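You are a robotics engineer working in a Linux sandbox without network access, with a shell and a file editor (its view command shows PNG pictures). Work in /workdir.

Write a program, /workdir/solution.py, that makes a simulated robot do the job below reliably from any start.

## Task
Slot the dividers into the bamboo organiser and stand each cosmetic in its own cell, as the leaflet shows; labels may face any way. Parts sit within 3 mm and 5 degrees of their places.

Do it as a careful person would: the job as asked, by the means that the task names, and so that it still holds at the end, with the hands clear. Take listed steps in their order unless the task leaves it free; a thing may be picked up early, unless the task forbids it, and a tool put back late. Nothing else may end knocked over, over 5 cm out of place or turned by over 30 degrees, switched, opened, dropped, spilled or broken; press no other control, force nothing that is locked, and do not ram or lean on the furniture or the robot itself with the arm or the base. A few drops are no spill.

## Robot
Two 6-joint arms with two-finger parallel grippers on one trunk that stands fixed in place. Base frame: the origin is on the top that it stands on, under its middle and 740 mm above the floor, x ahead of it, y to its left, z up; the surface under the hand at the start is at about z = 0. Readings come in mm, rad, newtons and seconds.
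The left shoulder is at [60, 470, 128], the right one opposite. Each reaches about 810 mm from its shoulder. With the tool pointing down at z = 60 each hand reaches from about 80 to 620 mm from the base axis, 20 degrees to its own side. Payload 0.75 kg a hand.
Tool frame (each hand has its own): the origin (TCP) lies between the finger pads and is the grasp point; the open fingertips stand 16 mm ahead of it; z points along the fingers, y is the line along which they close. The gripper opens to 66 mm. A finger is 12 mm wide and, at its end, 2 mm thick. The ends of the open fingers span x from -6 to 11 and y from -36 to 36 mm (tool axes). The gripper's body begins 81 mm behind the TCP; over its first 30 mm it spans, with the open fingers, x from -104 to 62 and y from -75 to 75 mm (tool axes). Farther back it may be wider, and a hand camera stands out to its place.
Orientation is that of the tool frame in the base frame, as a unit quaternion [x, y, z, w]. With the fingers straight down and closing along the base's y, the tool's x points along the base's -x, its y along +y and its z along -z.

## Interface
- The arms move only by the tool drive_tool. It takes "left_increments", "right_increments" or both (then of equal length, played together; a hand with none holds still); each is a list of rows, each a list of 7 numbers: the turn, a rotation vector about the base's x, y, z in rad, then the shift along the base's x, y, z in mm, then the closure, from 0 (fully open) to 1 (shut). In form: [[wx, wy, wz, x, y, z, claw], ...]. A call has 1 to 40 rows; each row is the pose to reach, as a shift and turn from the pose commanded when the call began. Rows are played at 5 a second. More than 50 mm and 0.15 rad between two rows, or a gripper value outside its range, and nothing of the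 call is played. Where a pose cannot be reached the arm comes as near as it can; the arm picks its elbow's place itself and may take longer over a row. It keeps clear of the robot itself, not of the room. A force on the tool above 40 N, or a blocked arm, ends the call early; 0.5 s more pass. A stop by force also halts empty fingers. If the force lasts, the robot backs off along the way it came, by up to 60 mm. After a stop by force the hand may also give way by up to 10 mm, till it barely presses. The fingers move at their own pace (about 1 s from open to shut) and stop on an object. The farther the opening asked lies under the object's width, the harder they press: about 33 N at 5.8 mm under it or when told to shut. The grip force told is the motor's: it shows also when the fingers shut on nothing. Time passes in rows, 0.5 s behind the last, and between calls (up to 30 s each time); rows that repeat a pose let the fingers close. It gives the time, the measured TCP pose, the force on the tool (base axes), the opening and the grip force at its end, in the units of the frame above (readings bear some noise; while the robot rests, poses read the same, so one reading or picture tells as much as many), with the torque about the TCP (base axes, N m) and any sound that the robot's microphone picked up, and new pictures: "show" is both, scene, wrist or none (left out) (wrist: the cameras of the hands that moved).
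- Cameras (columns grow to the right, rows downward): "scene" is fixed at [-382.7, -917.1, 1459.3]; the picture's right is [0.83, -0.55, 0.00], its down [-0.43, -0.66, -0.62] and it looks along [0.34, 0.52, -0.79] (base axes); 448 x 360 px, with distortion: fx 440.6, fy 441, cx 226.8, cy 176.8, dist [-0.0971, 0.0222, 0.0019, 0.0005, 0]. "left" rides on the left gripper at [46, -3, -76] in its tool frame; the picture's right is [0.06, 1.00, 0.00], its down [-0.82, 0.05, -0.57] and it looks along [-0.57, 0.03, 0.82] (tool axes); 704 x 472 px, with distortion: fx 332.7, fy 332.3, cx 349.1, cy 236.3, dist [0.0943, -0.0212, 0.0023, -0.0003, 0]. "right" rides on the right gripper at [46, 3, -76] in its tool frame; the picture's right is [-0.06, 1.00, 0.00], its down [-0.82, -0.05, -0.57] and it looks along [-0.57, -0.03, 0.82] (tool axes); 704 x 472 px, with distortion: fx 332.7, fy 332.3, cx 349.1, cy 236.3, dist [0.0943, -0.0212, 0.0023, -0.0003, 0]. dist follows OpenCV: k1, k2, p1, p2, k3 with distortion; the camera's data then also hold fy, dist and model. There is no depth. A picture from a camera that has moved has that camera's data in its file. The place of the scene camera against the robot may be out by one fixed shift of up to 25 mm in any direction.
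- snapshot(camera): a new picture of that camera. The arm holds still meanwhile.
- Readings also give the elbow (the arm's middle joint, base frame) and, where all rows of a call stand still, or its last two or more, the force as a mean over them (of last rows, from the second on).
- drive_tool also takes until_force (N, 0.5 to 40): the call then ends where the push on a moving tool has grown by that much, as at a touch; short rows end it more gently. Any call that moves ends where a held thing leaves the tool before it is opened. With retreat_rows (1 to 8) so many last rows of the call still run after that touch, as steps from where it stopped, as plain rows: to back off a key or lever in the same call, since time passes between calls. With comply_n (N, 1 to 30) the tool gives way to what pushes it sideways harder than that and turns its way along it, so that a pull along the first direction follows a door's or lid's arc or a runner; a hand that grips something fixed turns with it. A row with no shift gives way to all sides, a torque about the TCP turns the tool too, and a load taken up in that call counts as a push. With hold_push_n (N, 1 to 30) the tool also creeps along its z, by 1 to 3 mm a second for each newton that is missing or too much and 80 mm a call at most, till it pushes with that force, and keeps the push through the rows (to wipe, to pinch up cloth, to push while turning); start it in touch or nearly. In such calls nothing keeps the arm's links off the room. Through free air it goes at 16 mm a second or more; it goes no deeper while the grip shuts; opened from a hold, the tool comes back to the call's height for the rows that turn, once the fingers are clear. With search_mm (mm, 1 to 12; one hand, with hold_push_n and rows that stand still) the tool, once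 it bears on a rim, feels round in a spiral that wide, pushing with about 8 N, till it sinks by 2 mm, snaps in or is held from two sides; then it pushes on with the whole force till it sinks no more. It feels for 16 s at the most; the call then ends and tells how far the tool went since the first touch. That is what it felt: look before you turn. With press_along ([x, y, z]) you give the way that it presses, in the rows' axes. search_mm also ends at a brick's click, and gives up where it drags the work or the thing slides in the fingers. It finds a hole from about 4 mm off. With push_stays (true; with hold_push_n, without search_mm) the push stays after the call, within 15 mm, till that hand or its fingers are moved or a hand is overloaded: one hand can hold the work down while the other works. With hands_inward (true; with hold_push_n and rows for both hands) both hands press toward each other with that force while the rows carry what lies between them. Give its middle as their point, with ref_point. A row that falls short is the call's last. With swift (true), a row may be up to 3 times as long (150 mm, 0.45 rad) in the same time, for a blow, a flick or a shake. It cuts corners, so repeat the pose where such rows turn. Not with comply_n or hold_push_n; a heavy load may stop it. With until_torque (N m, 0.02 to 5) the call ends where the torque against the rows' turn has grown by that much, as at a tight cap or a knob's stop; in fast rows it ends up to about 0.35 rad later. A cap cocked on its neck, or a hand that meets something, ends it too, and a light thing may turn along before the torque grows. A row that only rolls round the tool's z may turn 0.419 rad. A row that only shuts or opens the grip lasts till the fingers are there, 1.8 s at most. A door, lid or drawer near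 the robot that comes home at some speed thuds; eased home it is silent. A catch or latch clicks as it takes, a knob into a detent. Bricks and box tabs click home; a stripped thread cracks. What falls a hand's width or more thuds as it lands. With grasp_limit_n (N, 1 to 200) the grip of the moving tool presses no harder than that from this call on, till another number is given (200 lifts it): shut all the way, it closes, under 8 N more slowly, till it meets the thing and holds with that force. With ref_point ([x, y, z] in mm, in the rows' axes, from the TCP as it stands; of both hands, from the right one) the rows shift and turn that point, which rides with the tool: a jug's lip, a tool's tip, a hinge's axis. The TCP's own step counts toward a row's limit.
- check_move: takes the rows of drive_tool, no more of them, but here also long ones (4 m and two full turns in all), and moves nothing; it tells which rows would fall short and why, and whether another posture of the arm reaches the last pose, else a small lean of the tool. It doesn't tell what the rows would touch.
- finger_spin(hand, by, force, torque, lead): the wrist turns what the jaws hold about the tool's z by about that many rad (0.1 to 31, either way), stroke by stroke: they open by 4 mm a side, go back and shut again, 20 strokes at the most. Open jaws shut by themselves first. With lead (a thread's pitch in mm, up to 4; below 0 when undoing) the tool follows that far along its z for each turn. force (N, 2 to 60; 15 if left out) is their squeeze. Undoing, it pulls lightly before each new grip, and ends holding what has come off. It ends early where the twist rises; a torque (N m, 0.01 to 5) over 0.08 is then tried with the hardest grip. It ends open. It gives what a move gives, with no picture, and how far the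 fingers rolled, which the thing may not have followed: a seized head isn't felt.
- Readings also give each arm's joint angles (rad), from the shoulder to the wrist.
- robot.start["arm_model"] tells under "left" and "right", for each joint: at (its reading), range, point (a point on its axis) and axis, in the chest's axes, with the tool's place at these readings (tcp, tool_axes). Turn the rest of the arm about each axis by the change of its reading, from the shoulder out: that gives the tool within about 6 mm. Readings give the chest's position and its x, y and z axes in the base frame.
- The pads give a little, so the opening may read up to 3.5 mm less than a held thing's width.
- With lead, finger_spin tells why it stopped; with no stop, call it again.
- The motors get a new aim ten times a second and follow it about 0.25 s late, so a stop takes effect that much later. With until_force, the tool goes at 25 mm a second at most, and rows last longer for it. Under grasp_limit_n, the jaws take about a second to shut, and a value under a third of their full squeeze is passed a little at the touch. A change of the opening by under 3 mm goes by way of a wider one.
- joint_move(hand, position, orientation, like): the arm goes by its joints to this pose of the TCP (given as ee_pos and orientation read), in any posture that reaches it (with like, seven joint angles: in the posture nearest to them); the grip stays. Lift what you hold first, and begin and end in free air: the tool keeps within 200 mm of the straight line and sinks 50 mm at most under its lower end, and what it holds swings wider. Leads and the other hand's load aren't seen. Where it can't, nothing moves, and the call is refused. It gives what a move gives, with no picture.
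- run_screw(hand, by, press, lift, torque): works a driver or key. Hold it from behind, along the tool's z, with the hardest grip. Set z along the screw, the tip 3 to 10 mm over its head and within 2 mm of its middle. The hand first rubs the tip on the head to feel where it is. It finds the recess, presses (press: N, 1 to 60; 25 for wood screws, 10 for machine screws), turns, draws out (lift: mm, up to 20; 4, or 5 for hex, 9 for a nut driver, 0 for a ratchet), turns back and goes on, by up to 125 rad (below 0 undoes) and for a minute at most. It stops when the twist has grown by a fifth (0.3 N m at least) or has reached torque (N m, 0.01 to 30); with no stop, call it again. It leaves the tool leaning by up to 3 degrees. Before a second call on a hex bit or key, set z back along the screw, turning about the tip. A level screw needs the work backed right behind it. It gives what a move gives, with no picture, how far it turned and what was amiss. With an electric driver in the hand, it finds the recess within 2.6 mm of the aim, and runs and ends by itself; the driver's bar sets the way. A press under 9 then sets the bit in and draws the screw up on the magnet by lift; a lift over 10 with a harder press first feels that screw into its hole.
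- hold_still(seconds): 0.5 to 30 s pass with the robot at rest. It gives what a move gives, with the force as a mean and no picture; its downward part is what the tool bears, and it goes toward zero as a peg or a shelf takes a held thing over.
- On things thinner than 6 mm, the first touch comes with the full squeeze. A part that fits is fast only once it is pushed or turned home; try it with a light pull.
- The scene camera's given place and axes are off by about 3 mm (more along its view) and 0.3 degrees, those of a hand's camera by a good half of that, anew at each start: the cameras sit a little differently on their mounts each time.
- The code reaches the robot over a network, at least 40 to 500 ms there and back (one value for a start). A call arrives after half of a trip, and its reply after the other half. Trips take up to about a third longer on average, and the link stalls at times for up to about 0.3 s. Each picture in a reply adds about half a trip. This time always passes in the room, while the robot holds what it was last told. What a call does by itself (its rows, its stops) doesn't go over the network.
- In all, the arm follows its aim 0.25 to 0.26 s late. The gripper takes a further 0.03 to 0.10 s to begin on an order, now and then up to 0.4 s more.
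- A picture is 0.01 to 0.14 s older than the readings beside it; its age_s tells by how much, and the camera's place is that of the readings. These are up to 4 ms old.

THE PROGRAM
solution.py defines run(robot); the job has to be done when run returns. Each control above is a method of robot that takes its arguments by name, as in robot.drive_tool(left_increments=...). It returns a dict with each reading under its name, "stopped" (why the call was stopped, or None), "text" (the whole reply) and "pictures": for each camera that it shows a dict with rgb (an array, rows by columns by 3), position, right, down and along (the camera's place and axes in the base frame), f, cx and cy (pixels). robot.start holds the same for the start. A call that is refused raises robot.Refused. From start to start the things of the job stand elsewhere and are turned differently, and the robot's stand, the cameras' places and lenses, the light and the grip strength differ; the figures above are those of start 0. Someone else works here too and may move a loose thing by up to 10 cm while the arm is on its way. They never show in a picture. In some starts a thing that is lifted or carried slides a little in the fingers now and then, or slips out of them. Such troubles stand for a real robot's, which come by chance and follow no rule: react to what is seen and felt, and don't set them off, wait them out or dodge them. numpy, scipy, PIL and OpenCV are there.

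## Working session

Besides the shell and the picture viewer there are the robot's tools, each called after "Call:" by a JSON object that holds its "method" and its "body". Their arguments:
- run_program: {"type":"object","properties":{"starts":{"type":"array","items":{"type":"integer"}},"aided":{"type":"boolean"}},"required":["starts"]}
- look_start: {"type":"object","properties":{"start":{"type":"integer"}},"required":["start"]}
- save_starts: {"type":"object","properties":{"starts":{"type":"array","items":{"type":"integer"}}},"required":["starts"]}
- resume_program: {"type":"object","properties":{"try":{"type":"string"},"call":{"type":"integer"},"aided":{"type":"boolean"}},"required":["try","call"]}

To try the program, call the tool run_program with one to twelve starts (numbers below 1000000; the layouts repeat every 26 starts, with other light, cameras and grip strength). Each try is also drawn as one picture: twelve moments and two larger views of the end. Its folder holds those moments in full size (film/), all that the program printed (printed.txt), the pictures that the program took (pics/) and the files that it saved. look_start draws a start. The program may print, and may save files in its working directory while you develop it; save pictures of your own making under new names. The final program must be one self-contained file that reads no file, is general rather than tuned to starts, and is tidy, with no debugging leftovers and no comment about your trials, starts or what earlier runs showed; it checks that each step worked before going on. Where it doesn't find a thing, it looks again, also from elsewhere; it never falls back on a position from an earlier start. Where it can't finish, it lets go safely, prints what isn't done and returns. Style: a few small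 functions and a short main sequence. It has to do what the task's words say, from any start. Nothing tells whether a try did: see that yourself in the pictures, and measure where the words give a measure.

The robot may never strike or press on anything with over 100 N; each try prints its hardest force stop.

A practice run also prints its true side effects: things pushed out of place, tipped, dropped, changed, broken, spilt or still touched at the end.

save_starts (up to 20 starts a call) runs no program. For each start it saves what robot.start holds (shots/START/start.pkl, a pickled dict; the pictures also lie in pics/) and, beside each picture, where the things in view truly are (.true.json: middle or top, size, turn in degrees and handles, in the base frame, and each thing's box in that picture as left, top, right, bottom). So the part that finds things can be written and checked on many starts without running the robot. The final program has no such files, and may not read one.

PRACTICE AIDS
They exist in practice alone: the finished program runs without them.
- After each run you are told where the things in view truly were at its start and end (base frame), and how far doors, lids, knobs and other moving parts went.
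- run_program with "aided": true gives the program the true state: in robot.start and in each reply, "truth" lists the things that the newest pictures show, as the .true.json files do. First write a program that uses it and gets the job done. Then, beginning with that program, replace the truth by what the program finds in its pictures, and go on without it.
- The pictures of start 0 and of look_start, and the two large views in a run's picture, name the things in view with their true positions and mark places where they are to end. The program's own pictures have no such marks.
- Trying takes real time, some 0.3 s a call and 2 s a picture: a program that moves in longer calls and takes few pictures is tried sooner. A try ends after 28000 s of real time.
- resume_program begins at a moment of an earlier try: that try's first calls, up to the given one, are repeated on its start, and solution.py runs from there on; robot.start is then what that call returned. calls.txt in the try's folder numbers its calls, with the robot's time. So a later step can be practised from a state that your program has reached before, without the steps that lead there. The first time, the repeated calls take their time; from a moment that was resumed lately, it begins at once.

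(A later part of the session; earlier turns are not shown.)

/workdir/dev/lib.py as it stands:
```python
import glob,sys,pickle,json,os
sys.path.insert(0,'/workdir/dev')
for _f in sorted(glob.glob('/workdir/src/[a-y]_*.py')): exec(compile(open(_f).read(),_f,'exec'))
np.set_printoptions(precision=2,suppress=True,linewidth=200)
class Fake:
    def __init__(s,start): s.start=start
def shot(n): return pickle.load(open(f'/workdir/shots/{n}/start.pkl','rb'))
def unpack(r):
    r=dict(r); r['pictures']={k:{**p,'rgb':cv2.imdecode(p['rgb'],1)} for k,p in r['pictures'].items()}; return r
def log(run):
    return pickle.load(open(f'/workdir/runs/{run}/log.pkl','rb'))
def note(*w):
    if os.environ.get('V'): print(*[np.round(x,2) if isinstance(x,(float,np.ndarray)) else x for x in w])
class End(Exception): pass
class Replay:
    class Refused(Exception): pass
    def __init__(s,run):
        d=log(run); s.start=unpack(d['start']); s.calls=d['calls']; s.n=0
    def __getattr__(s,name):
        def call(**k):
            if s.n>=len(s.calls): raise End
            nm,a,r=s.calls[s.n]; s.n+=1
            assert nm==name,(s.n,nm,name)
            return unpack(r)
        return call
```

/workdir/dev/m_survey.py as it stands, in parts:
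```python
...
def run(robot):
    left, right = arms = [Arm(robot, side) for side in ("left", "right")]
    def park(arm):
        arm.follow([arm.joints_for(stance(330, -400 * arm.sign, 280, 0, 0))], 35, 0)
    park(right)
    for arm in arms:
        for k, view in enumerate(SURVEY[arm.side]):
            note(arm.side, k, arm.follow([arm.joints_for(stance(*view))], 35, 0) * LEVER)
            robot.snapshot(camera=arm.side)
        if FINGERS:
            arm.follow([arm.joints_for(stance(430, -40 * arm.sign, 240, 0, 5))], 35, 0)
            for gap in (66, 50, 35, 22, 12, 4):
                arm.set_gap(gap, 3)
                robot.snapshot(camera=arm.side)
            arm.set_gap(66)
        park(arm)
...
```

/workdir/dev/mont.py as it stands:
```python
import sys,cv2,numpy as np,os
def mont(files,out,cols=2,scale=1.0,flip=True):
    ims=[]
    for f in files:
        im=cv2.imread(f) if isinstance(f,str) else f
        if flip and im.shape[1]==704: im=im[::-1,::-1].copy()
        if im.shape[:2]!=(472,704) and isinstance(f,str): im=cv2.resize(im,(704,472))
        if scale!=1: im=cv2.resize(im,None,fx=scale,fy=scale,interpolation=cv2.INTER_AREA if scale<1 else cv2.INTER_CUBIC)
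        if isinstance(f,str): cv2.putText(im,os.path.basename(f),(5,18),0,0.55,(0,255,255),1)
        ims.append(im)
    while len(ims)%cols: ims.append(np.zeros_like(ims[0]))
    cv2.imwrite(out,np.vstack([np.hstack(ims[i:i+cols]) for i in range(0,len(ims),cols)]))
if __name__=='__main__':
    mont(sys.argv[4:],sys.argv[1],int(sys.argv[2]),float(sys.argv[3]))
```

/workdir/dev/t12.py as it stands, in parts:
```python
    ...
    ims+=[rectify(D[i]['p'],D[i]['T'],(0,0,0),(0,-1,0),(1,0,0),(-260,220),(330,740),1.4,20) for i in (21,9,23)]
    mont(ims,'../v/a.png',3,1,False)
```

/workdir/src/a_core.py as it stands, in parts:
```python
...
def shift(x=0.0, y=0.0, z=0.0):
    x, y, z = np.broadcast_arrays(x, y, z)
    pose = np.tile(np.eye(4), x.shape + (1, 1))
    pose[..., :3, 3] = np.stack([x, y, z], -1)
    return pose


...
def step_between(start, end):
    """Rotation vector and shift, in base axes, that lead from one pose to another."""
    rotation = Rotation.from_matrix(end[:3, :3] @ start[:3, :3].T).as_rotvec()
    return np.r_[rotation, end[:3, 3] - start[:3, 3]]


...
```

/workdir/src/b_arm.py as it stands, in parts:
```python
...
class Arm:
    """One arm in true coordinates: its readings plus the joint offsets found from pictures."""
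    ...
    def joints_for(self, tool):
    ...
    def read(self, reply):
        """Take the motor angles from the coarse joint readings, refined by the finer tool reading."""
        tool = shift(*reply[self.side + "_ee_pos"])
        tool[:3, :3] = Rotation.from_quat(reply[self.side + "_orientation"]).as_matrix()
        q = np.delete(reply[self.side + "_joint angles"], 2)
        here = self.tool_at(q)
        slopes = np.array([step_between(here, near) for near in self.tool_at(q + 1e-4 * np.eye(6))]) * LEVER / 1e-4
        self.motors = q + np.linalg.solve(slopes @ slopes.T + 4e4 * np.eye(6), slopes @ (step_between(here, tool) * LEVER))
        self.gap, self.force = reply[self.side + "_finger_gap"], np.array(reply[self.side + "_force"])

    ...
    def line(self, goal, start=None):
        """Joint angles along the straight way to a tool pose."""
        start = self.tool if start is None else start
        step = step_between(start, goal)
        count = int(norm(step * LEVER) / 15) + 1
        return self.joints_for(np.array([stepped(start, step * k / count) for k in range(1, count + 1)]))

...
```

Call:
{"method": "run_program", "body": {"starts": [1,2,4,6,10,11,14,15,19,20,21,23]}}

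```text
start 1: the program ran to its end; ended at 75 s after 35 calls; force stops 0; side effects: none; picture: runs/009_start1/film.png
truly, at the start (base frame, mm): long divider middle [253.0, 263.0, 26.0], turned -90.0 degrees; long divider middle [307.0, 263.0, 26.0], turned -90.0 degrees; short divider middle [361.0, 263.0, 26.0], turned -90.0 degrees; short divider middle [415.0, 263.0, 26.0], turned -90.0 degrees; short divider middle [469.0, 263.0, 26.0], turned -90.0 degrees; face mist middle [226.0, -32.0, 62.0], turned -153.0 degrees; lip gloss middle [397.0, -297.0, 57.0], turned -90.0 degrees; kabuki brush middle [498.0, 35.0, 54.0], turned -153.0 degrees; red lipstick middle [509.0, -296.0, 46.0], turned 127.0 degrees; pink lipstick middle [283.0, -387.0, 11.0], turned 179.0 degrees; orange lipstick middle [464.0, -119.0, 46.0], turned -99.0 degrees; blush stick middle [478.0, -45.0, 43.0], turned -177.0 degrees; blue nail varnish middle [224.0, -94.0, 45.0], turned 77.0 degrees; green nail varnish middle [159.0, -383.0, 37.0], turned -121.0 degrees; yellow nail varnish middle [163.0, -211.0, 37.0], turned -141.0 degrees; pink t-shirt middle [434.0, -506.0, 41.0], its own corners (two of the hem, then the upper outer ends) [[515.0, -510.0, 6.0], [429.0, -529.0, 6.0], [413.0, -424.0, 15.0], [492.0, -565.0, 10.0]], the middle of its top edge [339.0, -453.0, 6.0], 16% lying open
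truly, at the end (base frame, mm): long divider middle [253.0, 263.0, 26.0], turned -90.0 degrees; long divider middle [307.0, 263.0, 26.0], turned -90.0 degrees; short divider middle [361.0, 263.0, 26.0], turned -90.0 degrees; short divider middle [415.0, 263.0, 26.0], turned -90.0 degrees; short divider middle [469.0, 263.0, 26.0], turned -90.0 degrees; primer bottle middle [152.0, -273.0, 50.0], turned -135.0 degrees; face mist middle [226.0, -32.0, 62.0], turned -153.0 degrees; lip gloss middle [397.0, -297.0, 57.0], turned -90.0 degrees; kabuki brush middle [498.0, 35.0, 54.0], turned -153.0 degrees; red lipstick middle [509.0, -296.0, 46.0], turned 127.0 degrees; pink lipstick middle [283.0, -387.0, 11.0], turned 179.0 degrees; orange lipstick middle [464.0, -119.0, 46.0], turned -99.0 degrees; blush stick middle [478.0, -45.0, 43.0], turned -177.0 degrees; blue nail varnish middle [224.0, -94.0, 45.0], turned 77.0 degrees; green nail varnish middle [159.0, -383.0, 37.0], turned -121.0 degrees; pink t-shirt middle [434.0, -506.0, 41.0], its own corners (two of the hem, then the upper outer ends) [[515.0, -510.0, 6.0], [429.0, -529.0, 6.0], [413.0, -424.0, 15.0], [492.0, -565.0, 10.0]], the middle of its top edge [339.0, -453.0, 6.0], 16% lying open
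calls 35 pics 16 cpu 1 real 118

start 2: the program ran to its end; ended at 77 s after 35 calls; force stops 0; side effects: none; picture: runs/009_start2/film.png
truly, at the start (base frame, mm): long divider middle [253.0, 263.0, 26.0], turned -90.0 degrees; long divider middle [307.0, 263.0, 26.0], turned -90.0 degrees; short divider middle [361.0, 263.0, 26.0], turned -90.0 degrees; short divider middle [415.0, 263.0, 26.0], turned -90.0 degrees; short divider middle [469.0, 263.0, 26.0], turned -90.0 degrees; primer bottle middle [481.0, -141.0, 58.0], turned 111.0 degrees; face mist middle [458.0, 34.0, 62.0], turned -39.0 degrees; lip gloss middle [397.0, -297.0, 57.0], turned -90.0 degrees; kabuki brush middle [446.0, -379.0, 40.0], turned 51.0 degrees; red lipstick middle [190.0, 104.0, 38.0], turned -163.0 degrees; pink lipstick middle [301.0, -234.0, 46.0], turned 45.0 degrees; orange lipstick middle [457.0, -78.0, 46.0], turned -179.0 degrees; blush stick middle [168.0, -113.0, 35.0], turned -57.0 degrees; blue nail varnish middle [347.0, -112.0, 45.0], turned -114.0 degrees; green nail varnish middle [234.0, -392.0, 37.0], turned -47.0 degrees; yellow nail varnish middle [359.0, -258.0, 45.0], turned -88.0 degrees
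truly, at the end (base frame, mm): long divider middle [253.0, 263.0, 26.0], turned -90.0 degrees; long divider middle [307.0, 263.0, 26.0], turned -90.0 degrees; short divider middle [361.0, 263.0, 26.0], turned -90.0 degrees; short divider middle [415.0, 263.0, 26.0], turned -90.0 degrees; short divider middle [469.0, 263.0, 26.0], turned -90.0 degrees; primer bottle middle [481.0, -141.0, 58.0], turned 111.0 degrees; face mist middle [458.0, 34.0, 62.0], turned -39.0 degrees; lip gloss middle [397.0, -297.0, 57.0], turned -90.0 degrees; kabuki brush middle [446.0, -379.0, 40.0], turned 51.0 degrees; red lipstick middle [190.0, 104.0, 38.0], turned -163.0 degrees; pink lipstick middle [301.0, -234.0, 46.0], turned 45.0 degrees; orange lipstick middle [457.0, -78.0, 46.0], turned -179.0 degrees; blush stick middle [168.0, -113.0, 35.0], turned -57.0 degrees; blue nail varnish middle [347.0, -112.0, 45.0], turned -114.0 degrees; green nail varnish middle [234.0, -392.0, 37.0], turned -47.0 degrees; yellow nail varnish middle [359.0, -258.0, 45.0], turned -88.0 degrees
calls 35 pics 16 cpu 1 real 111

start 4: the program ran to its end; ended at 86 s after 35 calls; force stops 0; side effects: none; picture: runs/009_start4/film.png
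truly, at the start (base frame, mm): long divider middle [203.0, 313.0, 26.0], turned -90.0 degrees; long divider middle [257.0, 313.0, 26.0], turned -90.0 degrees; short divider middle [311.0, 313.0, 26.0], turned -90.0 degrees; short divider middle [365.0, 313.0, 26.0], turned -90.0 degrees; short divider middle [419.0, 313.0, 26.0], turned -90.0 degrees; primer bottle middle [291.0, -259.0, 58.0], turned 120.0 degrees; face mist middle [569.0, -213.0, 54.0], turned -124.0 degrees; lip gloss middle [347.0, -247.0, 57.0], turned -90.0 degrees; kabuki brush middle [428.0, -111.0, 54.0], turned 45.0 degrees; red lipstick middle [161.0, -335.0, 38.0], turned 114.0 degrees; pink lipstick middle [178.0, -21.0, 46.0], turned 68.0 degrees; orange lipstick middle [398.0, -182.0, 46.0], turned -155.0 degrees; blush stick middle [419.0, -287.0, 43.0], turned 96.0 degrees; blue nail varnish middle [353.0, -151.0, 45.0], turned -16.0 degrees; green nail varnish middle [93.0, -263.0, 14.0], turned 93.0 degrees; yellow nail varnish middle [298.0, -55.0, 45.0], turned -82.0 degrees
truly, at the end (base frame, mm): long divider middle [203.0, 313.0, 26.0], turned -90.0 degrees; long divider middle [257.0, 313.0, 26.0], turned -90.0 degrees; short divider middle [311.0, 313.0, 26.0], turned -90.0 degrees; short divider middle [365.0, 313.0, 26.0], turned -90.0 degrees; short divider middle [419.0, 313.0, 26.0], turned -90.0 degrees; primer bottle middle [291.0, -259.0, 58.0], turned 120.0 degrees; face mist middle [569.0, -213.0, 54.0], turned -124.0 degrees; lip gloss middle [347.0, -247.0, 57.0], turned -90.0 degrees; kabuki brush middle [428.0, -111.0, 54.0], turned 45.0 degrees; red lipstick middle [161.0, -335.0, 38.0], turned 114.0 degrees; pink lipstick middle [178.0, -21.0,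 46.0], turned 68.0 degrees; orange lipstick middle [398.0, -182.0, 46.0], turned -155.0 degrees; blush stick middle [419.0, -287.0, 43.0], turned 96.0 degrees; blue nail varnish middle [353.0, -151.0, 45.0], turned -16.0 degrees; green nail varnish middle [93.0, -263.0, 14.0], turned 93.0 degrees; yellow nail varnish middle [298.0, -55.0, 45.0], turned -82.0 degrees
calls 35 pics 16 cpu 1 real 124

start 6: the program ran to its end; ended at 76 s after 35 calls; force stops 0; side effects: none; picture: runs/009_start6/film.png
truly, at the start (base frame, mm): long divider middle [203.0, 313.0, 26.0], turned -90.0 degrees; long divider middle [257.0, 313.0, 26.0], turned -90.0 degrees; short divider middle [311.0, 313.0, 26.0], turned -90.0 degrees; short divider middle [365.0, 313.0, 26.0], turned -90.0 degrees; short divider middle [419.0, 313.0, 26.0], turned -90.0 degrees; primer bottle middle [407.0, 94.0, 58.0], turned -2.0 degrees; face mist middle [454.0, -173.0, 62.0], turned -127.0 degrees; lip gloss middle [347.0, -247.0, 57.0], turned -90.0 degrees; kabuki brush middle [100.0, -66.0, 46.0], turned 144.0 degrees; red lipstick middle [486.0, 103.0, 36.0], turned 23.0 degrees; pink lipstick middle [125.0, 38.0, 38.0], turned -81.0 degrees; orange lipstick middle [248.0, -92.0, 46.0], turned -79.0 degrees; blush stick middle [439.0, 5.0, 43.0], turned -111.0 degrees; blue nail varnish middle [375.0, -63.0, 45.0], turned -61.0 degrees; green nail varnish middle [387.0, -313.0, 37.0], turned -8.0 degrees; yellow nail varnish middle [114.0, -315.0, 37.0], turned 120.0 degrees
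truly, at the end (base frame, mm): long divider middle [203.0, 313.0, 26.0], turned -90.0 degrees; long divider middle [257.0, 313.0, 26.0], turned -90.0 degrees; short divider middle [311.0, 313.0, 26.0], turned -90.0 degrees; short divider middle [365.0, 313.0, 26.0], turned -90.0 degrees; short divider middle [419.0, 313.0, 26.0], turned -90.0 degrees; primer bottle middle [407.0, 94.0, 58.0], turned -2.0 degrees; face mist middle [454.0, -173.0, 62.0], turned -127.0 degrees; lip gloss middle [347.0, -247.0, 57.0], turned -90.0 degrees; kabuki brush middle [100.0, -66.0, 46.0], turned 144.0 degrees; red lipstick middle [486.0, 103.0, 36.0], turned 23.0 degrees; pink lipstick middle [125.0, 38.0, 38.0], turned -81.0 degrees; orange lipstick middle [248.0, -92.0, 46.0], turned -79.0 degrees; blush stick middle [439.0, 5.0, 43.0], turned -111.0 degrees; blue nail varnish middle [375.0, -63.0, 45.0], turned -61.0 degrees; green nail varnish middle [387.0, -313.0, 37.0], turned -8.0 degrees; yellow nail varnish middle [114.0, -315.0, 37.0], turned 120.0 degrees
calls 35 pics 16 cpu 1 real 115

start 10: the program ran to its end; ended at 84 s after 35 calls; force stops 0; side effects: none; picture: runs/009_start10/film.png
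truly, at the start (base frame, mm): long divider middle [203.0, 313.0, 26.0], turned -90.0 degrees; long divider middle [257.0, 313.0, 26.0], turned -90.0 degrees; short divider middle [311.0, 313.0, 26.0], turned -90.0 degrees; short divider middle [365.0, 313.0, 26.0], turned -90.0 degrees; short divider middle [419.0, 313.0, 26.0], turned -90.0 degrees; primer bottle middle [502.0, -192.0, 50.0], turned -99.0 degrees; face mist middle [344.0, 196.0, 62.0], turned 47.0 degrees; lip gloss middle [347.0, -247.0, 57.0], turned -90.0 degrees; kabuki brush middle [180.0, -260.0, 54.0], turned 42.0 degrees; red lipstick middle [223.0, -358.0, 38.0], turned 54.0 degrees; pink lipstick middle [412.0, -77.0, 46.0], turned -169.0 degrees; orange lipstick middle [87.0, 140.0, 38.0], turned -109.0 degrees; blush stick middle [430.0, 30.0, 43.0], turned -127.0 degrees; blue nail varnish middle [305.0, -330.0, 37.0], turned 8.0 degrees; green nail varnish middle [95.0, -100.0, 14.0], turned -91.0 degrees; yellow nail varnish middle [215.0, -157.0, 45.0], turned -145.0 degrees
truly, at the end (base frame, mm): long divider middle [203.0, 313.0, 26.0], turned -90.0 degrees; long divider middle [257.0, 313.0, 26.0], turned -90.0 degrees; short divider middle [311.0, 313.0, 26.0], turned -90.0 degrees; short divider middle [365.0, 313.0, 26.0], turned -90.0 degrees; short divider middle [419.0, 313.0, 26.0], turned -90.0 degrees; primer bottle middle [502.0, -192.0, 50.0], turned -99.0 degrees; face mist middle [344.0, 196.0, 62.0], turned 47.0 degrees; lip gloss middle [347.0, -247.0, 57.0], turned -90.0 degrees; kabuki brush middle [180.0, -260.0, 54.0], turned 42.0 degrees; red lipstick middle [223.0, -358.0, 38.0], turned 54.0 degrees; pink lipstick middle [412.0, -77.0, 46.0],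 turned -169.0 degrees; orange lipstick middle [87.0, 140.0, 38.0], turned -109.0 degrees; blush stick middle [430.0, 30.0, 43.0], turned -127.0 degrees; blue nail varnish middle [305.0, -330.0, 37.0], turned 8.0 degrees; green nail varnish middle [95.0, -100.0, 14.0], turned -91.0 degrees; yellow nail varnish middle [215.0, -157.0, 45.0], turned -145.0 degrees
calls 35 pics 16 cpu 1 real 123

start 11: the program ran to its end; ended at 80 s after 35 calls; force stops 0; side effects: none; picture: runs/009_start11/film.png
truly, at the start (base frame, mm): long divider middle [253.0, 263.0, 26.0], turned -90.0 degrees; long divider middle [307.0, 263.0, 26.0], turned -90.0 degrees; short divider middle [361.0, 263.0, 26.0], turned -90.0 degrees; short divider middle [415.0, 263.0, 26.0], turned -90.0 degrees; primer bottle middle [480.0, -4.0, 58.0], turned 54.0 degrees; face mist middle [476.0, -239.0, 62.0], turned 60.0 degrees; lip gloss middle [397.0, -297.0, 57.0], turned -90.0 degrees; kabuki brush middle [311.0, -380.0, 46.0], turned 91.0 degrees; red lipstick middle [352.0, -285.0, 46.0], turned -104.0 degrees; pink lipstick middle [468.0, -317.0, 46.0], turned 159.0 degrees; orange lipstick middle [529.0, -237.0, 38.0], turned -15.0 degrees; blush stick middle [222.0, 45.0, 43.0], turned 46.0 degrees; blue nail varnish middle [408.0, -115.0, 45.0], turned 14.0 degrees; green nail varnish middle [238.0, -36.0, 45.0], turned -153.0 degrees; yellow nail varnish middle [380.0, -386.0, 14.0], turned -11.0 degrees; bamboo organiser middle [345.0, 18.0, 28.0], turned -90.0 degrees
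truly, at the end (base frame, mm): long divider middle [253.0, 263.0, 26.0], turned -90.0 degrees; long divider middle [307.0, 263.0, 26.0], turned -90.0 degrees; short divider middle [361.0, 263.0, 26.0], turned -90.0 degrees; short divider middle [415.0, 263.0, 26.0], turned -90.0 degrees; short divider middle [469.0, 263.0, 26.0], turned -90.0 degrees; primer bottle middle [480.0, -4.0, 58.0], turned 54.0 degrees; face mist middle [476.0, -239.0, 62.0], turned 60.0 degrees; lip gloss middle [397.0, -297.0, 57.0], turned -90.0 degrees; kabuki brush middle [311.0, -380.0, 46.0], turned 91.0 degrees; red lipstick middle [352.0, -285.0, 46.0], turned -104.0 degrees; pink lipstick middle [468.0, -317.0, 46.0], turned 159.0 degrees; orange lipstick middle [529.0, -237.0, 38.0], turned -15.0 degrees; blush stick middle [222.0, 45.0, 43.0], turned 46.0 degrees; blue nail varnish middle [408.0, -115.0, 45.0], turned 14.0 degrees; green nail varnish middle [238.0, -36.0, 45.0], turned -153.0 degrees; yellow nail varnish middle [380.0, -386.0, 14.0], turned -11.0 degrees
calls 35 pics 16 cpu 1 real 121

start 14: the program ran to its end; ended at 85 s after 35 calls; force stops 0; side effects: none; picture: runs/009_start14/film.png
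truly, at the start (base frame, mm): long divider middle [253.0, 313.0, 26.0], turned -90.0 degrees; long divider middle [307.0, 313.0, 26.0], turned -90.0 degrees; short divider middle [361.0, 313.0, 26.0], turned -90.0 degrees; short divider middle [415.0, 313.0, 26.0], turned -90.0 degrees; short divider middle [469.0, 313.0, 26.0], turned -90.0 degrees; primer bottle middle [104.0, -206.0, 50.0], turned 119.0 degrees; face mist middle [166.0, -4.0, 15.0], turned -90.0 degrees; lip gloss middle [397.0, -247.0, 57.0], turned -90.0 degrees; kabuki brush middle [203.0, 64.0, 46.0], turned -66.0 degrees; red lipstick middle [89.0, -58.0, 38.0], turned 66.0 degrees; pink lipstick middle [120.0, 26.0, 38.0], turned 173.0 degrees; orange lipstick middle [238.0, -269.0, 46.0], turned -58.0 degrees; blush stick middle [401.0, -90.0, 43.0], turned 75.0 degrees; blue nail varnish middle [342.0, -320.0, 37.0], turned -90.0 degrees; green nail varnish middle [124.0, 175.0, 37.0], turned 96.0 degrees; yellow nail varnish middle [231.0, -168.0, 45.0], turned -19.0 degrees
truly, at the end (base frame, mm): long divider middle [253.0, 313.0, 26.0], turned -90.0 degrees; long divider middle [307.0, 313.0, 26.0], turned -90.0 degrees; short divider middle [361.0, 313.0, 26.0], turned -90.0 degrees; short divider middle [415.0, 313.0, 26.0], turned -90.0 degrees; short divider middle [469.0, 313.0, 26.0], turned -90.0 degrees; primer bottle middle [104.0, -206.0, 50.0], turned 119.0 degrees; face mist middle [166.0, -4.0, 15.0], turned -90.0 degrees; lip gloss middle [397.0, -247.0, 57.0], turned -90.0 degrees; kabuki brush middle [203.0, 64.0, 46.0], turned -66.0 degrees; red lipstick middle [89.0, -58.0, 38.0], turned 66.0 degrees; pink lipstick middle [120.0, 26.0, 38.0], turned 173.0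 degrees; orange lipstick middle [238.0, -269.0, 46.0], turned -58.0 degrees; blush stick middle [401.0, -90.0, 43.0], turned 75.0 degrees; blue nail varnish middle [342.0, -320.0, 37.0], turned -90.0 degrees; green nail varnish middle [124.0, 175.0, 37.0], turned 96.0 degrees; yellow nail varnish middle [231.0, -168.0, 45.0], turned -19.0 degrees
calls 35 pics 16 cpu 1 real 129

start 15: the program ran to its end; ended at 78 s after 35 calls; force stops 0; side effects: none; picture: runs/009_start15/film.png
truly, at the start (base frame, mm): long divider middle [253.0, 263.0, 26.0], turned -90.0 degrees; long divider middle [307.0, 263.0, 26.0], turned -90.0 degrees; short divider middle [361.0, 263.0, 26.0], turned -90.0 degrees; short divider middle [415.0, 263.0, 26.0], turned -90.0 degrees; short divider middle [469.0, 263.0, 26.0], turned -90.0 degrees; primer bottle middle [386.0, -219.0, 58.0], turned -46.0 degrees; face mist middle [488.0, -94.0, 62.0], turned -140.0 degrees; lip gloss middle [397.0, -297.0, 57.0], turned -90.0 degrees; kabuki brush middle [489.0, 162.0, 54.0], turned 157.0 degrees; red lipstick middle [121.0, -271.0, 38.0], turned 111.0 degrees; pink lipstick middle [174.0, 77.0, 11.0], turned 90.0 degrees; blush stick middle [276.0, -387.0, 14.0], turned 179.0 degrees; blue nail varnish middle [571.0, -283.0, 37.0], turned -141.0 degrees; green nail varnish middle [227.0, -20.0, 45.0], turned -101.0 degrees; yellow nail varnish middle [492.0, -326.0, 45.0], turned 20.0 degrees; bamboo organiser middle [345.0, 18.0, 28.0], turned -90.0 degrees
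truly, at the end (base frame, mm): long divider middle [253.0, 263.0, 26.0], turned -90.0 degrees; long divider middle [307.0, 263.0, 26.0], turned -90.0 degrees; short divider middle [361.0, 263.0, 26.0], turned -90.0 degrees; short divider middle [415.0, 263.0, 26.0], turned -90.0 degrees; short divider middle [469.0, 263.0, 26.0], turned -90.0 degrees; primer bottle middle [386.0, -219.0, 58.0], turned -46.0 degrees; face mist middle [488.0, -94.0, 62.0], turned -140.0 degrees; lip gloss middle [397.0, -297.0, 57.0], turned -90.0 degrees; kabuki brush middle [489.0, 162.0, 54.0], turned 157.0 degrees; red lipstick middle [121.0, -271.0, 38.0], turned 111.0 degrees; pink lipstick middle [174.0, 77.0, 11.0], turned 90.0 degrees; orange lipstick middle [173.0, 138.0, 11.0], turned -92.0 degrees; blush stick middle [276.0, -387.0, 14.0], turned 179.0 degrees; blue nail varnish middle [571.0, -283.0, 37.0], turned -141.0 degrees; green nail varnish middle [227.0, -20.0, 45.0], turned -101.0 degrees; yellow nail varnish middle [492.0, -326.0, 45.0], turned 20.0 degrees
calls 35 pics 16 cpu 1 real 111

start 19: the program ran to its end; ended at 78 s after 31 calls; force stops 0; side effects: none; picture: runs/009_start19/film.png
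truly, at the start (base frame, mm): long divider middle [253.0, 313.0, 26.0], turned -90.0 degrees; long divider middle [307.0, 313.0, 26.0], turned -90.0 degrees; short divider middle [361.0, 313.0, 26.0], turned -90.0 degrees; short divider middle [415.0, 313.0, 26.0], turned -90.0 degrees; short divider middle [469.0, 313.0, 26.0], turned -90.0 degrees; primer bottle middle [250.0, -364.0, 16.0], turned -1.0 degrees; face mist middle [202.0, 33.0, 54.0], turned 102.0 degrees; lip gloss middle [397.0, -247.0, 57.0], turned -90.0 degrees; kabuki brush middle [121.0, 71.0, 46.0], turned 146.0 degrees; red lipstick middle [364.0, -187.0, 46.0], turned -112.0 degrees; pink lipstick middle [454.0, -204.0, 46.0], turned -105.0 degrees; orange lipstick middle [165.0, 201.0, 38.0], turned -33.0 degrees; blush stick middle [163.0, -24.0, 35.0], turned 52.0 degrees; blue nail varnish middle [484.0, -53.0, 45.0], turned 118.0 degrees; green nail varnish middle [232.0, -126.0, 45.0], turned -38.0 degrees; yellow nail varnish middle [473.0, 37.0, 45.0], turned 104.0 degrees
truly, at the end (base frame, mm): long divider middle [253.0, 313.0, 26.0], turned -90.0 degrees; long divider middle [307.0, 313.0, 26.0], turned -90.0 degrees; short divider middle [361.0, 313.0, 26.0], turned -90.0 degrees; short divider middle [415.0, 313.0, 26.0], turned -90.0 degrees; short divider middle [469.0, 313.0, 26.0], turned -90.0 degrees; primer bottle middle [250.0, -364.0, 16.0], turned -1.0 degrees; face mist middle [202.0, 33.0, 54.0], turned 102.0 degrees; lip gloss middle [397.0, -247.0, 57.0], turned -90.0 degrees; kabuki brush middle [121.0, 71.0, 46.0], turned 146.0 degrees; red lipstick middle [364.0, -187.0, 46.0], turned -112.0 degrees; pink lipstick middle [454.0, -204.0, 46.0],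 turned -105.0 degrees; orange lipstick middle [165.0, 201.0, 38.0], turned -33.0 degrees; blush stick middle [163.0, -24.0, 35.0], turned 52.0 degrees; blue nail varnish middle [484.0, -53.0, 45.0], turned 118.0 degrees; green nail varnish middle [232.0, -126.0, 45.0], turned -38.0 degrees; yellow nail varnish middle [473.0, 37.0, 45.0], turned 104.0 degrees
Traceback (most recent call last):
  File "solution.py", line 258, in run
    _run(_LOG)
    ~~~~^^^^^^
  File "solution.py", line 211, in run
    note(arm.side, k, arm.follow([arm.joints_for(stance(*view))], 35, 0) * LEVER)
                      ~~~~~~~~~~^^^^^^^^^^^^^^^^^^^^^^^^^^^^^^^^^^^^^^^^
  File "solution.py", line 165, in follow
    self.send(aims, [self.closure] * len(aims))
    ~~~~~~~~~^^^^^^^^^^^^^^^^^^^^^^^^^^^^^^^^^^
  File "solution.py", line 144, in send
    reply = self.robot.drive_tool(**{self.side + "_increments": rows}, **options)
  File "solution.py", line 240, in call
    reply = getattr(self._robot, name)(**args)
Refused: row 1 steps farther than a row can; nothing moved

calls 30 pics 14 cpu 1 real 108

start 20: the program ran to its end; ended at 83 s after 35 calls; force stops 0; side effects: none; picture: runs/009_start20/film.png
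truly, at the start (base frame, mm): long divider middle [253.0, 313.0, 26.0], turned -90.0 degrees; long divider middle [307.0, 313.0, 26.0], turned -90.0 degrees; short divider middle [361.0, 313.0, 26.0], turned -90.0 degrees; short divider middle [415.0, 313.0, 26.0], turned -90.0 degrees; short divider middle [469.0, 313.0, 26.0], turned -90.0 degrees; primer bottle middle [159.0, -12.0, 50.0], turned -8.0 degrees; face mist middle [503.0, -255.0, 62.0], turned -112.0 degrees; lip gloss middle [397.0, -247.0, 57.0], turned -90.0 degrees; kabuki brush middle [414.0, -62.0, 54.0], turned -151.0 degrees; red lipstick middle [468.0, -55.0, 46.0], turned 12.0 degrees; pink lipstick middle [92.0, 121.0, 11.0], turned -84.0 degrees; orange lipstick middle [567.0, -200.0, 38.0], turned 50.0 degrees; blush stick middle [173.0, -300.0, 35.0], turned -30.0 degrees; blue nail varnish middle [186.0, -238.0, 37.0], turned -160.0 degrees; green nail varnish middle [158.0, 150.0, 14.0], turned -101.0 degrees; yellow nail varnish middle [396.0, -189.0, 45.0], turned 158.0 degrees
truly, at the end (base frame, mm): long divider middle [253.0, 313.0, 26.0], turned -90.0 degrees; long divider middle [307.0, 313.0, 26.0], turned -90.0 degrees; short divider middle [361.0, 313.0, 26.0], turned -90.0 degrees; short divider middle [415.0, 313.0, 26.0], turned -90.0 degrees; short divider middle [469.0, 313.0, 26.0], turned -90.0 degrees; primer bottle middle [159.0, -12.0, 50.0], turned -8.0 degrees; face mist middle [503.0, -255.0, 62.0], turned -112.0 degrees; lip gloss middle [397.0, -247.0, 57.0], turned -90.0 degrees; kabuki brush middle [414.0, -62.0, 54.0], turned -151.0 degrees; red lipstick middle [468.0, -55.0, 46.0], turned 12.0 degrees; pink lipstick middle [92.0, 121.0, 11.0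], turned -84.0 degrees; orange lipstick middle [567.0, -200.0, 38.0], turned 50.0 degrees; blush stick middle [173.0, -300.0, 35.0], turned -30.0 degrees; blue nail varnish middle [186.0, -238.0, 37.0], turned -160.0 degrees; green nail varnish middle [158.0, 150.0, 14.0], turned -101.0 degrees; yellow nail varnish middle [396.0, -189.0, 45.0], turned 158.0 degrees
calls 35 pics 16 cpu 1 real 126

start 21: the program ran to its end; ended at 78 s after 35 calls; force stops 0; side effects: none; picture: runs/009_start21/film.png
truly, at the start (base frame, mm): long divider middle [203.0, 313.0, 26.0], turned -90.0 degrees; long divider middle [257.0, 313.0, 26.0], turned -90.0 degrees; short divider middle [311.0, 313.0, 26.0], turned -90.0 degrees; short divider middle [365.0, 313.0, 26.0], turned -90.0 degrees; short divider middle [419.0, 313.0, 26.0], turned -90.0 degrees; lip gloss middle [347.0, -247.0, 57.0], turned -90.0 degrees; kabuki brush middle [399.0, -241.0, 54.0], turned 14.0 degrees; red lipstick middle [269.0, -236.0, 46.0], turned -177.0 degrees; pink lipstick middle [264.0, -125.0, 46.0], turned -72.0 degrees; orange lipstick middle [400.0, 177.0, 46.0], turned 166.0 degrees; blush stick middle [122.0, -146.0, 14.0], turned -93.0 degrees; blue nail varnish middle [316.0, -162.0, 45.0], turned 37.0 degrees; green nail varnish middle [116.0, 159.0, 37.0], turned -6.0 degrees; yellow nail varnish middle [64.0, -260.0, 37.0], turned 43.0 degrees; bamboo organiser middle [295.0, 68.0, 28.0], turned -90.0 degrees; purple felt board middle [315.0, 68.0, 10.0], turned -90.0 degrees
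truly, at the end (base frame, mm): long divider middle [203.0, 313.0, 26.0], turned -90.0 degrees; long divider middle [257.0, 313.0, 26.0], turned -90.0 degrees; short divider middle [311.0, 313.0, 26.0], turned -90.0 degrees; short divider middle [365.0, 313.0, 26.0], turned -90.0 degrees; short divider middle [419.0, 313.0, 26.0], turned -90.0 degrees; primer bottle middle [142.0, -349.0, 50.0], turned 38.0 degrees; face mist middle [448.0, 16.0, 62.0], turned 113.0 degrees; lip gloss middle [347.0, -247.0, 57.0], turned -90.0 degrees; kabuki brush middle [399.0, -241.0, 54.0], turned 14.0 degrees; red lipstick middle [269.0, -236.0, 46.0], turned -177.0 degrees; pink lipstick middle [264.0, -125.0, 46.0], turned -72.0 degrees; orange lipstick middle [400.0, 177.0, 46.0], turned 166.0 degrees; blush stick middle [122.0, -146.0, 14.0], turned -93.0 degrees; blue nail varnish middle [316.0, -162.0, 45.0], turned 37.0 degrees; green nail varnish middle [116.0, 159.0, 37.0], turned -6.0 degrees; yellow nail varnish middle [64.0, -260.0, 37.0], turned 43.0 degrees
calls 35 pics 16 cpu 1 real 112

start 23: the program ran to its end; ended at 76 s after 35 calls; force stops 0; side effects: none; picture: runs/009_start23/film.png
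truly, at the start (base frame, mm): long divider middle [203.0, 263.0, 26.0], turned -90.0 degrees; long divider middle [257.0, 263.0, 26.0], turned -90.0 degrees; short divider middle [311.0, 263.0, 26.0], turned -90.0 degrees; short divider middle [365.0, 263.0, 26.0], turned -90.0 degrees; short divider middle [419.0, 263.0, 26.0], turned -90.0 degrees; primer bottle middle [82.0, -354.0, 50.0], turned -105.0 degrees; face mist middle [254.0, -117.0, 62.0], turned -160.0 degrees; lip gloss middle [347.0, -297.0, 57.0], turned -90.0 degrees; kabuki brush middle [380.0, -183.0, 54.0], turned 77.0 degrees; red lipstick middle [150.0, -300.0, 38.0], turned -38.0 degrees; pink lipstick middle [124.0, -247.0, 11.0], turned 91.0 degrees; orange lipstick middle [208.0, -331.0, 46.0], turned -116.0 degrees; blush stick middle [90.0, -85.0, 35.0], turned -51.0 degrees; blue nail varnish middle [403.0, -290.0, 45.0], turned -150.0 degrees; green nail varnish middle [249.0, -168.0, 45.0], turned -12.0 degrees; yellow nail varnish middle [108.0, -60.0, 14.0], turned -96.0 degrees
truly, at the end (base frame, mm): long divider middle [203.0, 263.0, 26.0], turned -90.0 degrees; long divider middle [257.0, 263.0, 26.0], turned -90.0 degrees; short divider middle [311.0, 263.0, 26.0], turned -90.0 degrees; short divider middle [365.0, 263.0, 26.0], turned -90.0 degrees; short divider middle [419.0, 263.0, 26.0], turned -90.0 degrees; primer bottle middle [82.0, -354.0, 50.0], turned -105.0 degrees; face mist middle [254.0, -117.0, 62.0], turned -160.0 degrees; lip gloss middle [347.0, -297.0, 57.0], turned -90.0 degrees; kabuki brush middle [380.0, -183.0, 54.0], turned 77.0 degrees; red lipstick middle [150.0, -300.0, 38.0], turned -38.0 degrees; pink lipstick middle [124.0, -247.0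, 11.0], turned 91.0 degrees; orange lipstick middle [208.0, -331.0, 46.0], turned -116.0 degrees; blush stick middle [90.0, -85.0, 35.0], turned -51.0 degrees; blue nail varnish middle [403.0, -290.0, 45.0], turned -150.0 degrees; green nail varnish middle [249.0, -168.0, 45.0], turned -12.0 degrees; yellow nail varnish middle [108.0, -60.0, 14.0], turned -96.0 degrees
calls 35 pics 16 cpu 1 real 116
```

```bash
cd /workdir/dev; cat > t14.py <<'E'
from lib import *
from mont import mont
d=log('008_start0'); ims=[]; last=None; k=0
for nm,a,r in d['calls']:
    if nm=='snapshot':
        k+=1; s=a['camera']
        if 8<=k<=13:
            im=unpack(r)['pictures'][s]['rgb'][:,:,::-1]; im=np.uint8(255*(im/255)**.6).copy()
            for x in range(0,704,50): cv2.line(im,(x,0),(x,6),(0,255,255)); cv2.putText(im,str(x),(x,16),0,.35,(0,255,255))
            for y in range(0,472,50): cv2.line(im,(0,y),(6,y),(0,255,255)); cv2.putText(im,str(y),(8,y+4),0,.35,(0,255,255))
            print(last[s+'_finger_gap']); ims.append(im)
    else: last=r
mont(ims,'../v/a.png',3,.9,False)
E
python t14.py
```

```text
65.9
50.0
35.0
22.0
12.2
4.8
```

View /workdir/v/a.png

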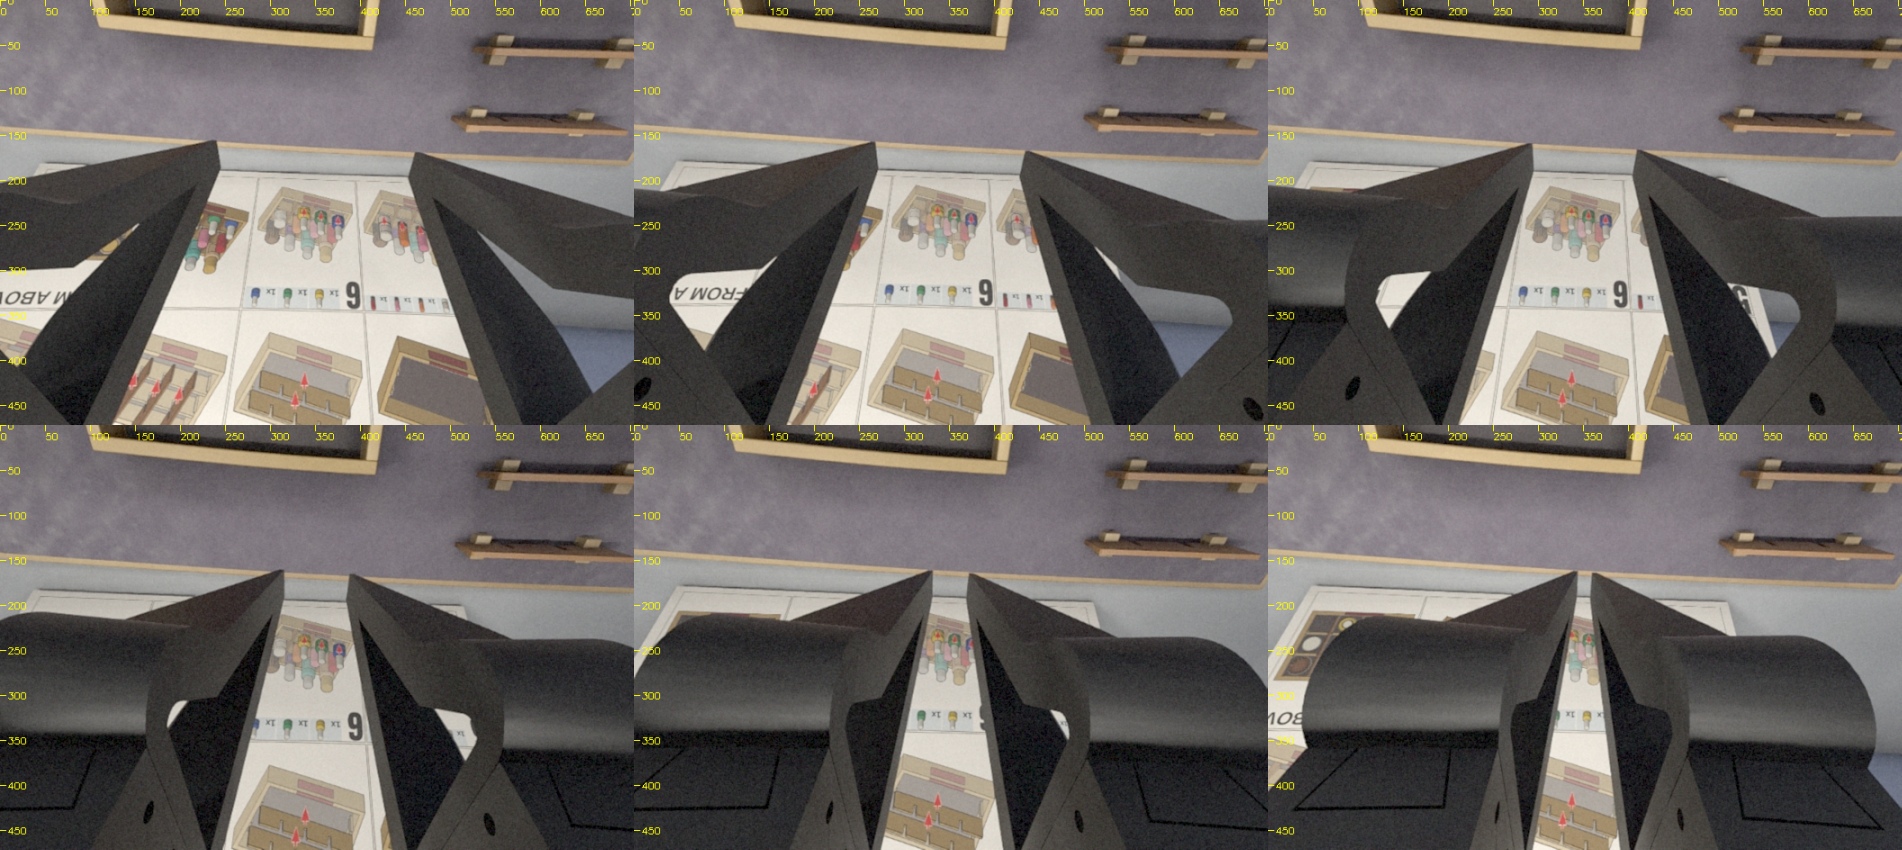

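```bash
cd /workdir/dev; cat > t15.py <<'E'
from lib import *
np.set_printoptions(precision=3)
d=log('008_start0'); st=d['start']; arms={s:Arm(Fake(st),s) for s in ('left','right')}
def camT(p):
    T=shift(*p['position']); T[:3,:3]=Rotation.from_matrix(np.array([p['right'],p['down'],p['along']]).T).as_matrix(); return T
print({k:v for k,v in st['pictures']['left'].items() if k!='rgb'}); print(st['left_orientation'],st['left_joint angles'])
for nm,a,r in d['calls'][:30]:
    if nm=='snapshot':
        s=a['camera']; A=arms[s]; M=inv(A.tool)@camT(r['pictures'][s]); M0=M if 'M0' not in dir() else M0
        e=step_between(M0,M); print(s,e[:3]*1e3,e[3:])
    else:
        for A in arms.values(): A.read(r)
E
python t15.py
```

```text
{'position': array([297.8,  77.7, 327.1]), 'right': array([-0.054,  0.998,  0.019]), 'down': array([0.825, 0.034, 0.564]), 'along': array([ 0.563,  0.046, -0.826]), 'f': 332.7, 'cx': 349.1, 'cy': 236.3, 'fy': 332.3, 'dist': array([ 0.094, -0.021,  0.002, -0.   ,  0.   ]), 'model': 'radial', 'age_s': 0.068}
[0.003, 1.0, 0.01, -0.007] [0.939, 0.513, 0.0, 0.75, 0.002, 1.901, 0.932]
left [0. 0. 0.] [0. 0. 0.]
left [-0.778 -1.665  1.394] [-0.786  0.4   -0.171]
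left [ 0.206 -1.928  1.928] [ 0.154  0.014 -0.332]
left [ 0.217 -0.381  1.493] [ 0.466  1.136 -0.169]
left [-1.274 -2.024  1.036] [-0.774  0.306  0.089]
left [-1.16  -1.644  0.469] [-0.994  0.846 -0.402]
left [-1.439 -1.792  0.879] [-0.934  0.936 -0.639]
left [ 0.396 -1.163  1.778] [ 0.34   0.194 -0.133]
left [ 0.398 -0.959  0.964] [ 0.074  0.406 -0.228]
left [ 0.484 -0.72   1.981] [ 0.307  0.569 -0.461]
left [-0.444 -0.581  2.149] [ 0.182  0.241 -0.145]
left [-0.348 -1.136  1.638] [0.291 0.282 0.022]
left [-0.138 -0.345  1.664] [0.158 0.317 0.123]
```

```bash
cd /workdir/dev; cat ../runs/008_start0/pics/003_left.json | head -c 700; echo; cat > t15.py <<'E'
from lib import *
np.set_printoptions(precision=2)
d=log('008_start0'); st=d['start']; arms={s:Arm(Fake(st),s) for s in ('left','right')}
def camT(p):
    T=shift(*p['position']); T[:3,:3]=Rotation.from_matrix(np.array([p['right'],p['down'],p['along']]).T).as_matrix(); return T
def toolT(r,s):
    T=shift(*r[s+'_ee_pos']); T[:3,:3]=Rotation.from_quat(r[s+'_orientation']).as_matrix(); return T
M0={s:inv(toolT(st,s))@camT(st['pictures'][s]) for s in arms}
for nm,a,r in d['calls'][:52]:
    if nm=='snapshot':
        s=a['camera']; A=arms[s]; T=toolT(last,s); M=inv(T)@camT(r['pictures'][s])
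        e=step_between(M0[s],M); qj=np.delete(last[s+'_joint angles'],2); qc=A.joints_for(camT(r['pictures'][s])@inv(M0[s]))
        print(s,e[:3]*1e3,e[3:],'ik-joints',(A.joints_for(T)-qj)*1e3,'cam-joints',(qc-qj)*1e3,last['chest position'] if 'chest position' in last else '')
    else: last=r
print(last.keys())
E
python t15.py
```

```text
left [-0.97  1.47 -0.88] [-0.36 -0.22  0.08] ik-joints [ 1.22 -0.93  1.07 -1.73 -1.06  0.97] cam-joints [ 0.85  0.93 -0.38 -1.42  0.31  1.51] [-0.0, 0.1, 128.0]
left [-1.46 -1.36  0.58] [-0.93  0.31  0.02] ik-joints [ 1.27 -0.35  0.45 -0.65 -0.56  1.15] cam-joints [ 1.95  2.15 -2.96 -1.29 -1.54  1.23] [-0.0, 0.1, 128.0]
left [-1.26 -0.53  1.05] [-0.2  -0.25 -0.28] ik-joints [ 1.23 -0.51  1.51 -1.33 -1.3   1.36] cam-joints [ 1.51  1.02 -1.01 -2.37  0.58  0.62] [-0.0, 0.1, 128.0]
left [-1.11 -0.14  0.92] [0.35 0.81 0.06] ik-joints [-0.47 -0.94  0.81  0.18  0.41  1.09] cam-joints [ 1.43 -1.98  2.18  0.71  1.08  2.09] [-0.0, 0.1, 128.0]
left [-1.86 -2.08  0.32] [-0.93  0.19  0.19] ik-joints [-0.16 -0.12  2.27 -1.   -1.83  0.99] cam-joints [ 1.36  0.    2.38  0.82 -4.18  2.31] [-0.0, 0.1, 128.0]
left [-1.78 -1.1  -0.35] [-1.14  0.55 -0.26] ik-joints [ 0.79  0.41  0.3   1.79 -1.2   0.55] cam-joints [ 3.41 -1.17  1.85  3.48 -1.39  3.44] [-0.0, 0.1, 128.0]
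left [-2.9  -1.14  0.7 ] [-1.05  0.6  -0.43] ik-joints [ 1.06  1.21 -0.94  0.82  0.91  1.92] cam-joints [ 3.07 -1.34  3.14  3.03 -1.4   3.7 ] [-0.0, 0.1, 128.0]
left [-1.32 -1.19  0.94] [ 0.25 -0.03  0.05] ik-joints [-0.75  2.03 -1.79  0.9   0.38  0.71] cam-joints [ 0.1  -0.41  2.88 -1.16 -1.64 -0.54] [-0.0, 0.1, 128.0]
left [-0.18 -0.99 -0.54] [0.03 0.21 0.08] ik-joints [ -0.57   8.79 -16.99  -0.15   9.71  -0.24] cam-joints [-0.62  0.32 -0.26 -1.48  0.98 -0.9 ] [-0.0, 0.1, 128.0]
left [-1.14  0.25  1.25] [ 0.07  0.3  -0.32] ik-joints [-0.26 -4.17  7.94 -0.89 -5.29  0.4 ] cam-joints [-0.37 -2.57  3.65 -1.41 -1.57 -1.04] [-0.0, 0.1, 128.0]
left [-3.06  0.21  1.78] [-0.07 -0.1  -0.01] ik-joints [-0.79 -7.75 13.52  0.45 -9.33  1.  ] cam-joints [-0.23  3.28 -8.   -1.15  3.57 -0.29] [-0.0, 0.1, 128.0]
left [-2.3  -1.11  0.29] [ 0.21 -0.04  0.3 ] ik-joints [-1.11 -0.4  -1.19  1.14 -0.38 -0.47] cam-joints [-0.17 -3.29  5.28 -1.61 -2.96 -1.36] [-0.0, 0.1, 128.0]
left [-1.69  0.47  0.29] [-0.04 -0.04  0.3 ] ik-joints [-0.55 -5.07  9.13 -0.72 -5.34 -1.04] cam-joints [-0.33 -2.21  4.7  -1.48 -2.19 -1.38] [-0.0, 0.1, 128.0]
right [ 0.08 -1.85 -0.32] [-0.31  0.64 -0.08] ik-joints [-0.06 -1.1   0.56  0.01 -1.17  1.23] cam-joints [ 1.17  0.66 -1.86 -1.15 -1.95  2.02] [-0.0, 0.1, 128.0]
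right [ 2.   -0.52  0.11] [-0.34 -0.11  0.2 ] ik-joints [-0.66 -0.25  0.56  1.74 -0.7  -1.1 ] cam-joints [-0.11  0.49  0.36 -0.04 -2.2  -0.51] [-0.0, 0.1, 128.0]
right [ 0.36 -1.02 -0.81] [ 0.24 -0.35 -0.21] ik-joints [-0.41  1.4  -0.15 -0.68  0.15  0.83] cam-joints [ 1.23  0.97 -0.64 -1.51  1.77  1.7 ] [-0.0, 0.1, 128.0]
right [ 0.06 -2.57 -0.72] [ 0.35 -0.23 -0.23] ik-joints [-0.55 -0.59  2.23  0.35 -2.3  -0.1 ] cam-joints [ 0.57  3.8  -7.64 -1.41  4.68  0.84] [-0.0, 0.1, 128.0]
right [-1.07 -0.05 -0.96] [0.39 0.01 0.07] ik-joints [ 0.36  1.61 -3.47 -2.33  1.78  1.03] cam-joints [ 1.14  0.84 -1.91 -2.53 -0.14  0.7 ] [-0.0, 0.1, 128.0]
right [ 0.81 -1.2  -0.93] [-0.    0.29  0.19] ik-joints [-1.07  0.41 -1.14  1.09  1.05 -0.27] cam-joints [ 1.26  0.02 -0.51  0.46 -0.31  0.88] [-0.0, 0.1, 128.0]
right [-0.41 -0.72  0.01] [-0.13 -0.05  0.12] ik-joints [ 0.18 -0.16 -0.63  1.82 -0.15  0.17] cam-joints [ 0.16  0.21 -0.85  2.65 -0.22  0.2 ] [-0.0, 0.1, 128.0]
right [-0.41 -1.66  0.08] [-0.08 -0.36 -0.12] ik-joints [-0.51 -0.02  0.77 -0.34 -0.64  1.12] cam-joints [-0.64  1.69 -2.19  1.24  1.2   1.12] [-0.0, 0.1, 128.0]
right [ 0.7  -0.92 -0.01] [ 0.12 -0.35 -0.1 ] ik-joints [ 0.59 -0.39  0.48 -0.07  1.6   0.49] cam-joints [ 0.67  0.72 -1.15  1.08  2.24  0.43] [-0.0, 0.1, 128.0]
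right [ 0.75 -1.04 -1.03] [ 0.41 -0.06 -0.09] ik-joints [-1.04  4.11 -8.05 -1.35  4.14  1.46] cam-joints [ -0.21 -17.97  35.56  -3.71 -17.48  -1.29] [-0.0, 0.1, 128.0]
dict_keys(['stopped', 'text', 'clock', 'left_ee_pos', 'left_orientation', 'left_force', 'left_mean force', 'left_wrist_torque', 'left_finger_gap', 'left_gripper_force', 'left_joint angles', 'left_elbow', 'right_ee_pos', 'right_orientation', 'right_force', 'right_mean force', 'right_wrist_torque', 'right_finger_gap', 'right_gripper_force', 'right_joint angles', 'right_elbow', "right joints allow a turn about the tool's z of", 'chest position', 'chest axes', 'pictures'])cat: ../runs/008_start0/pics/003_left.json: No such file or directory
```

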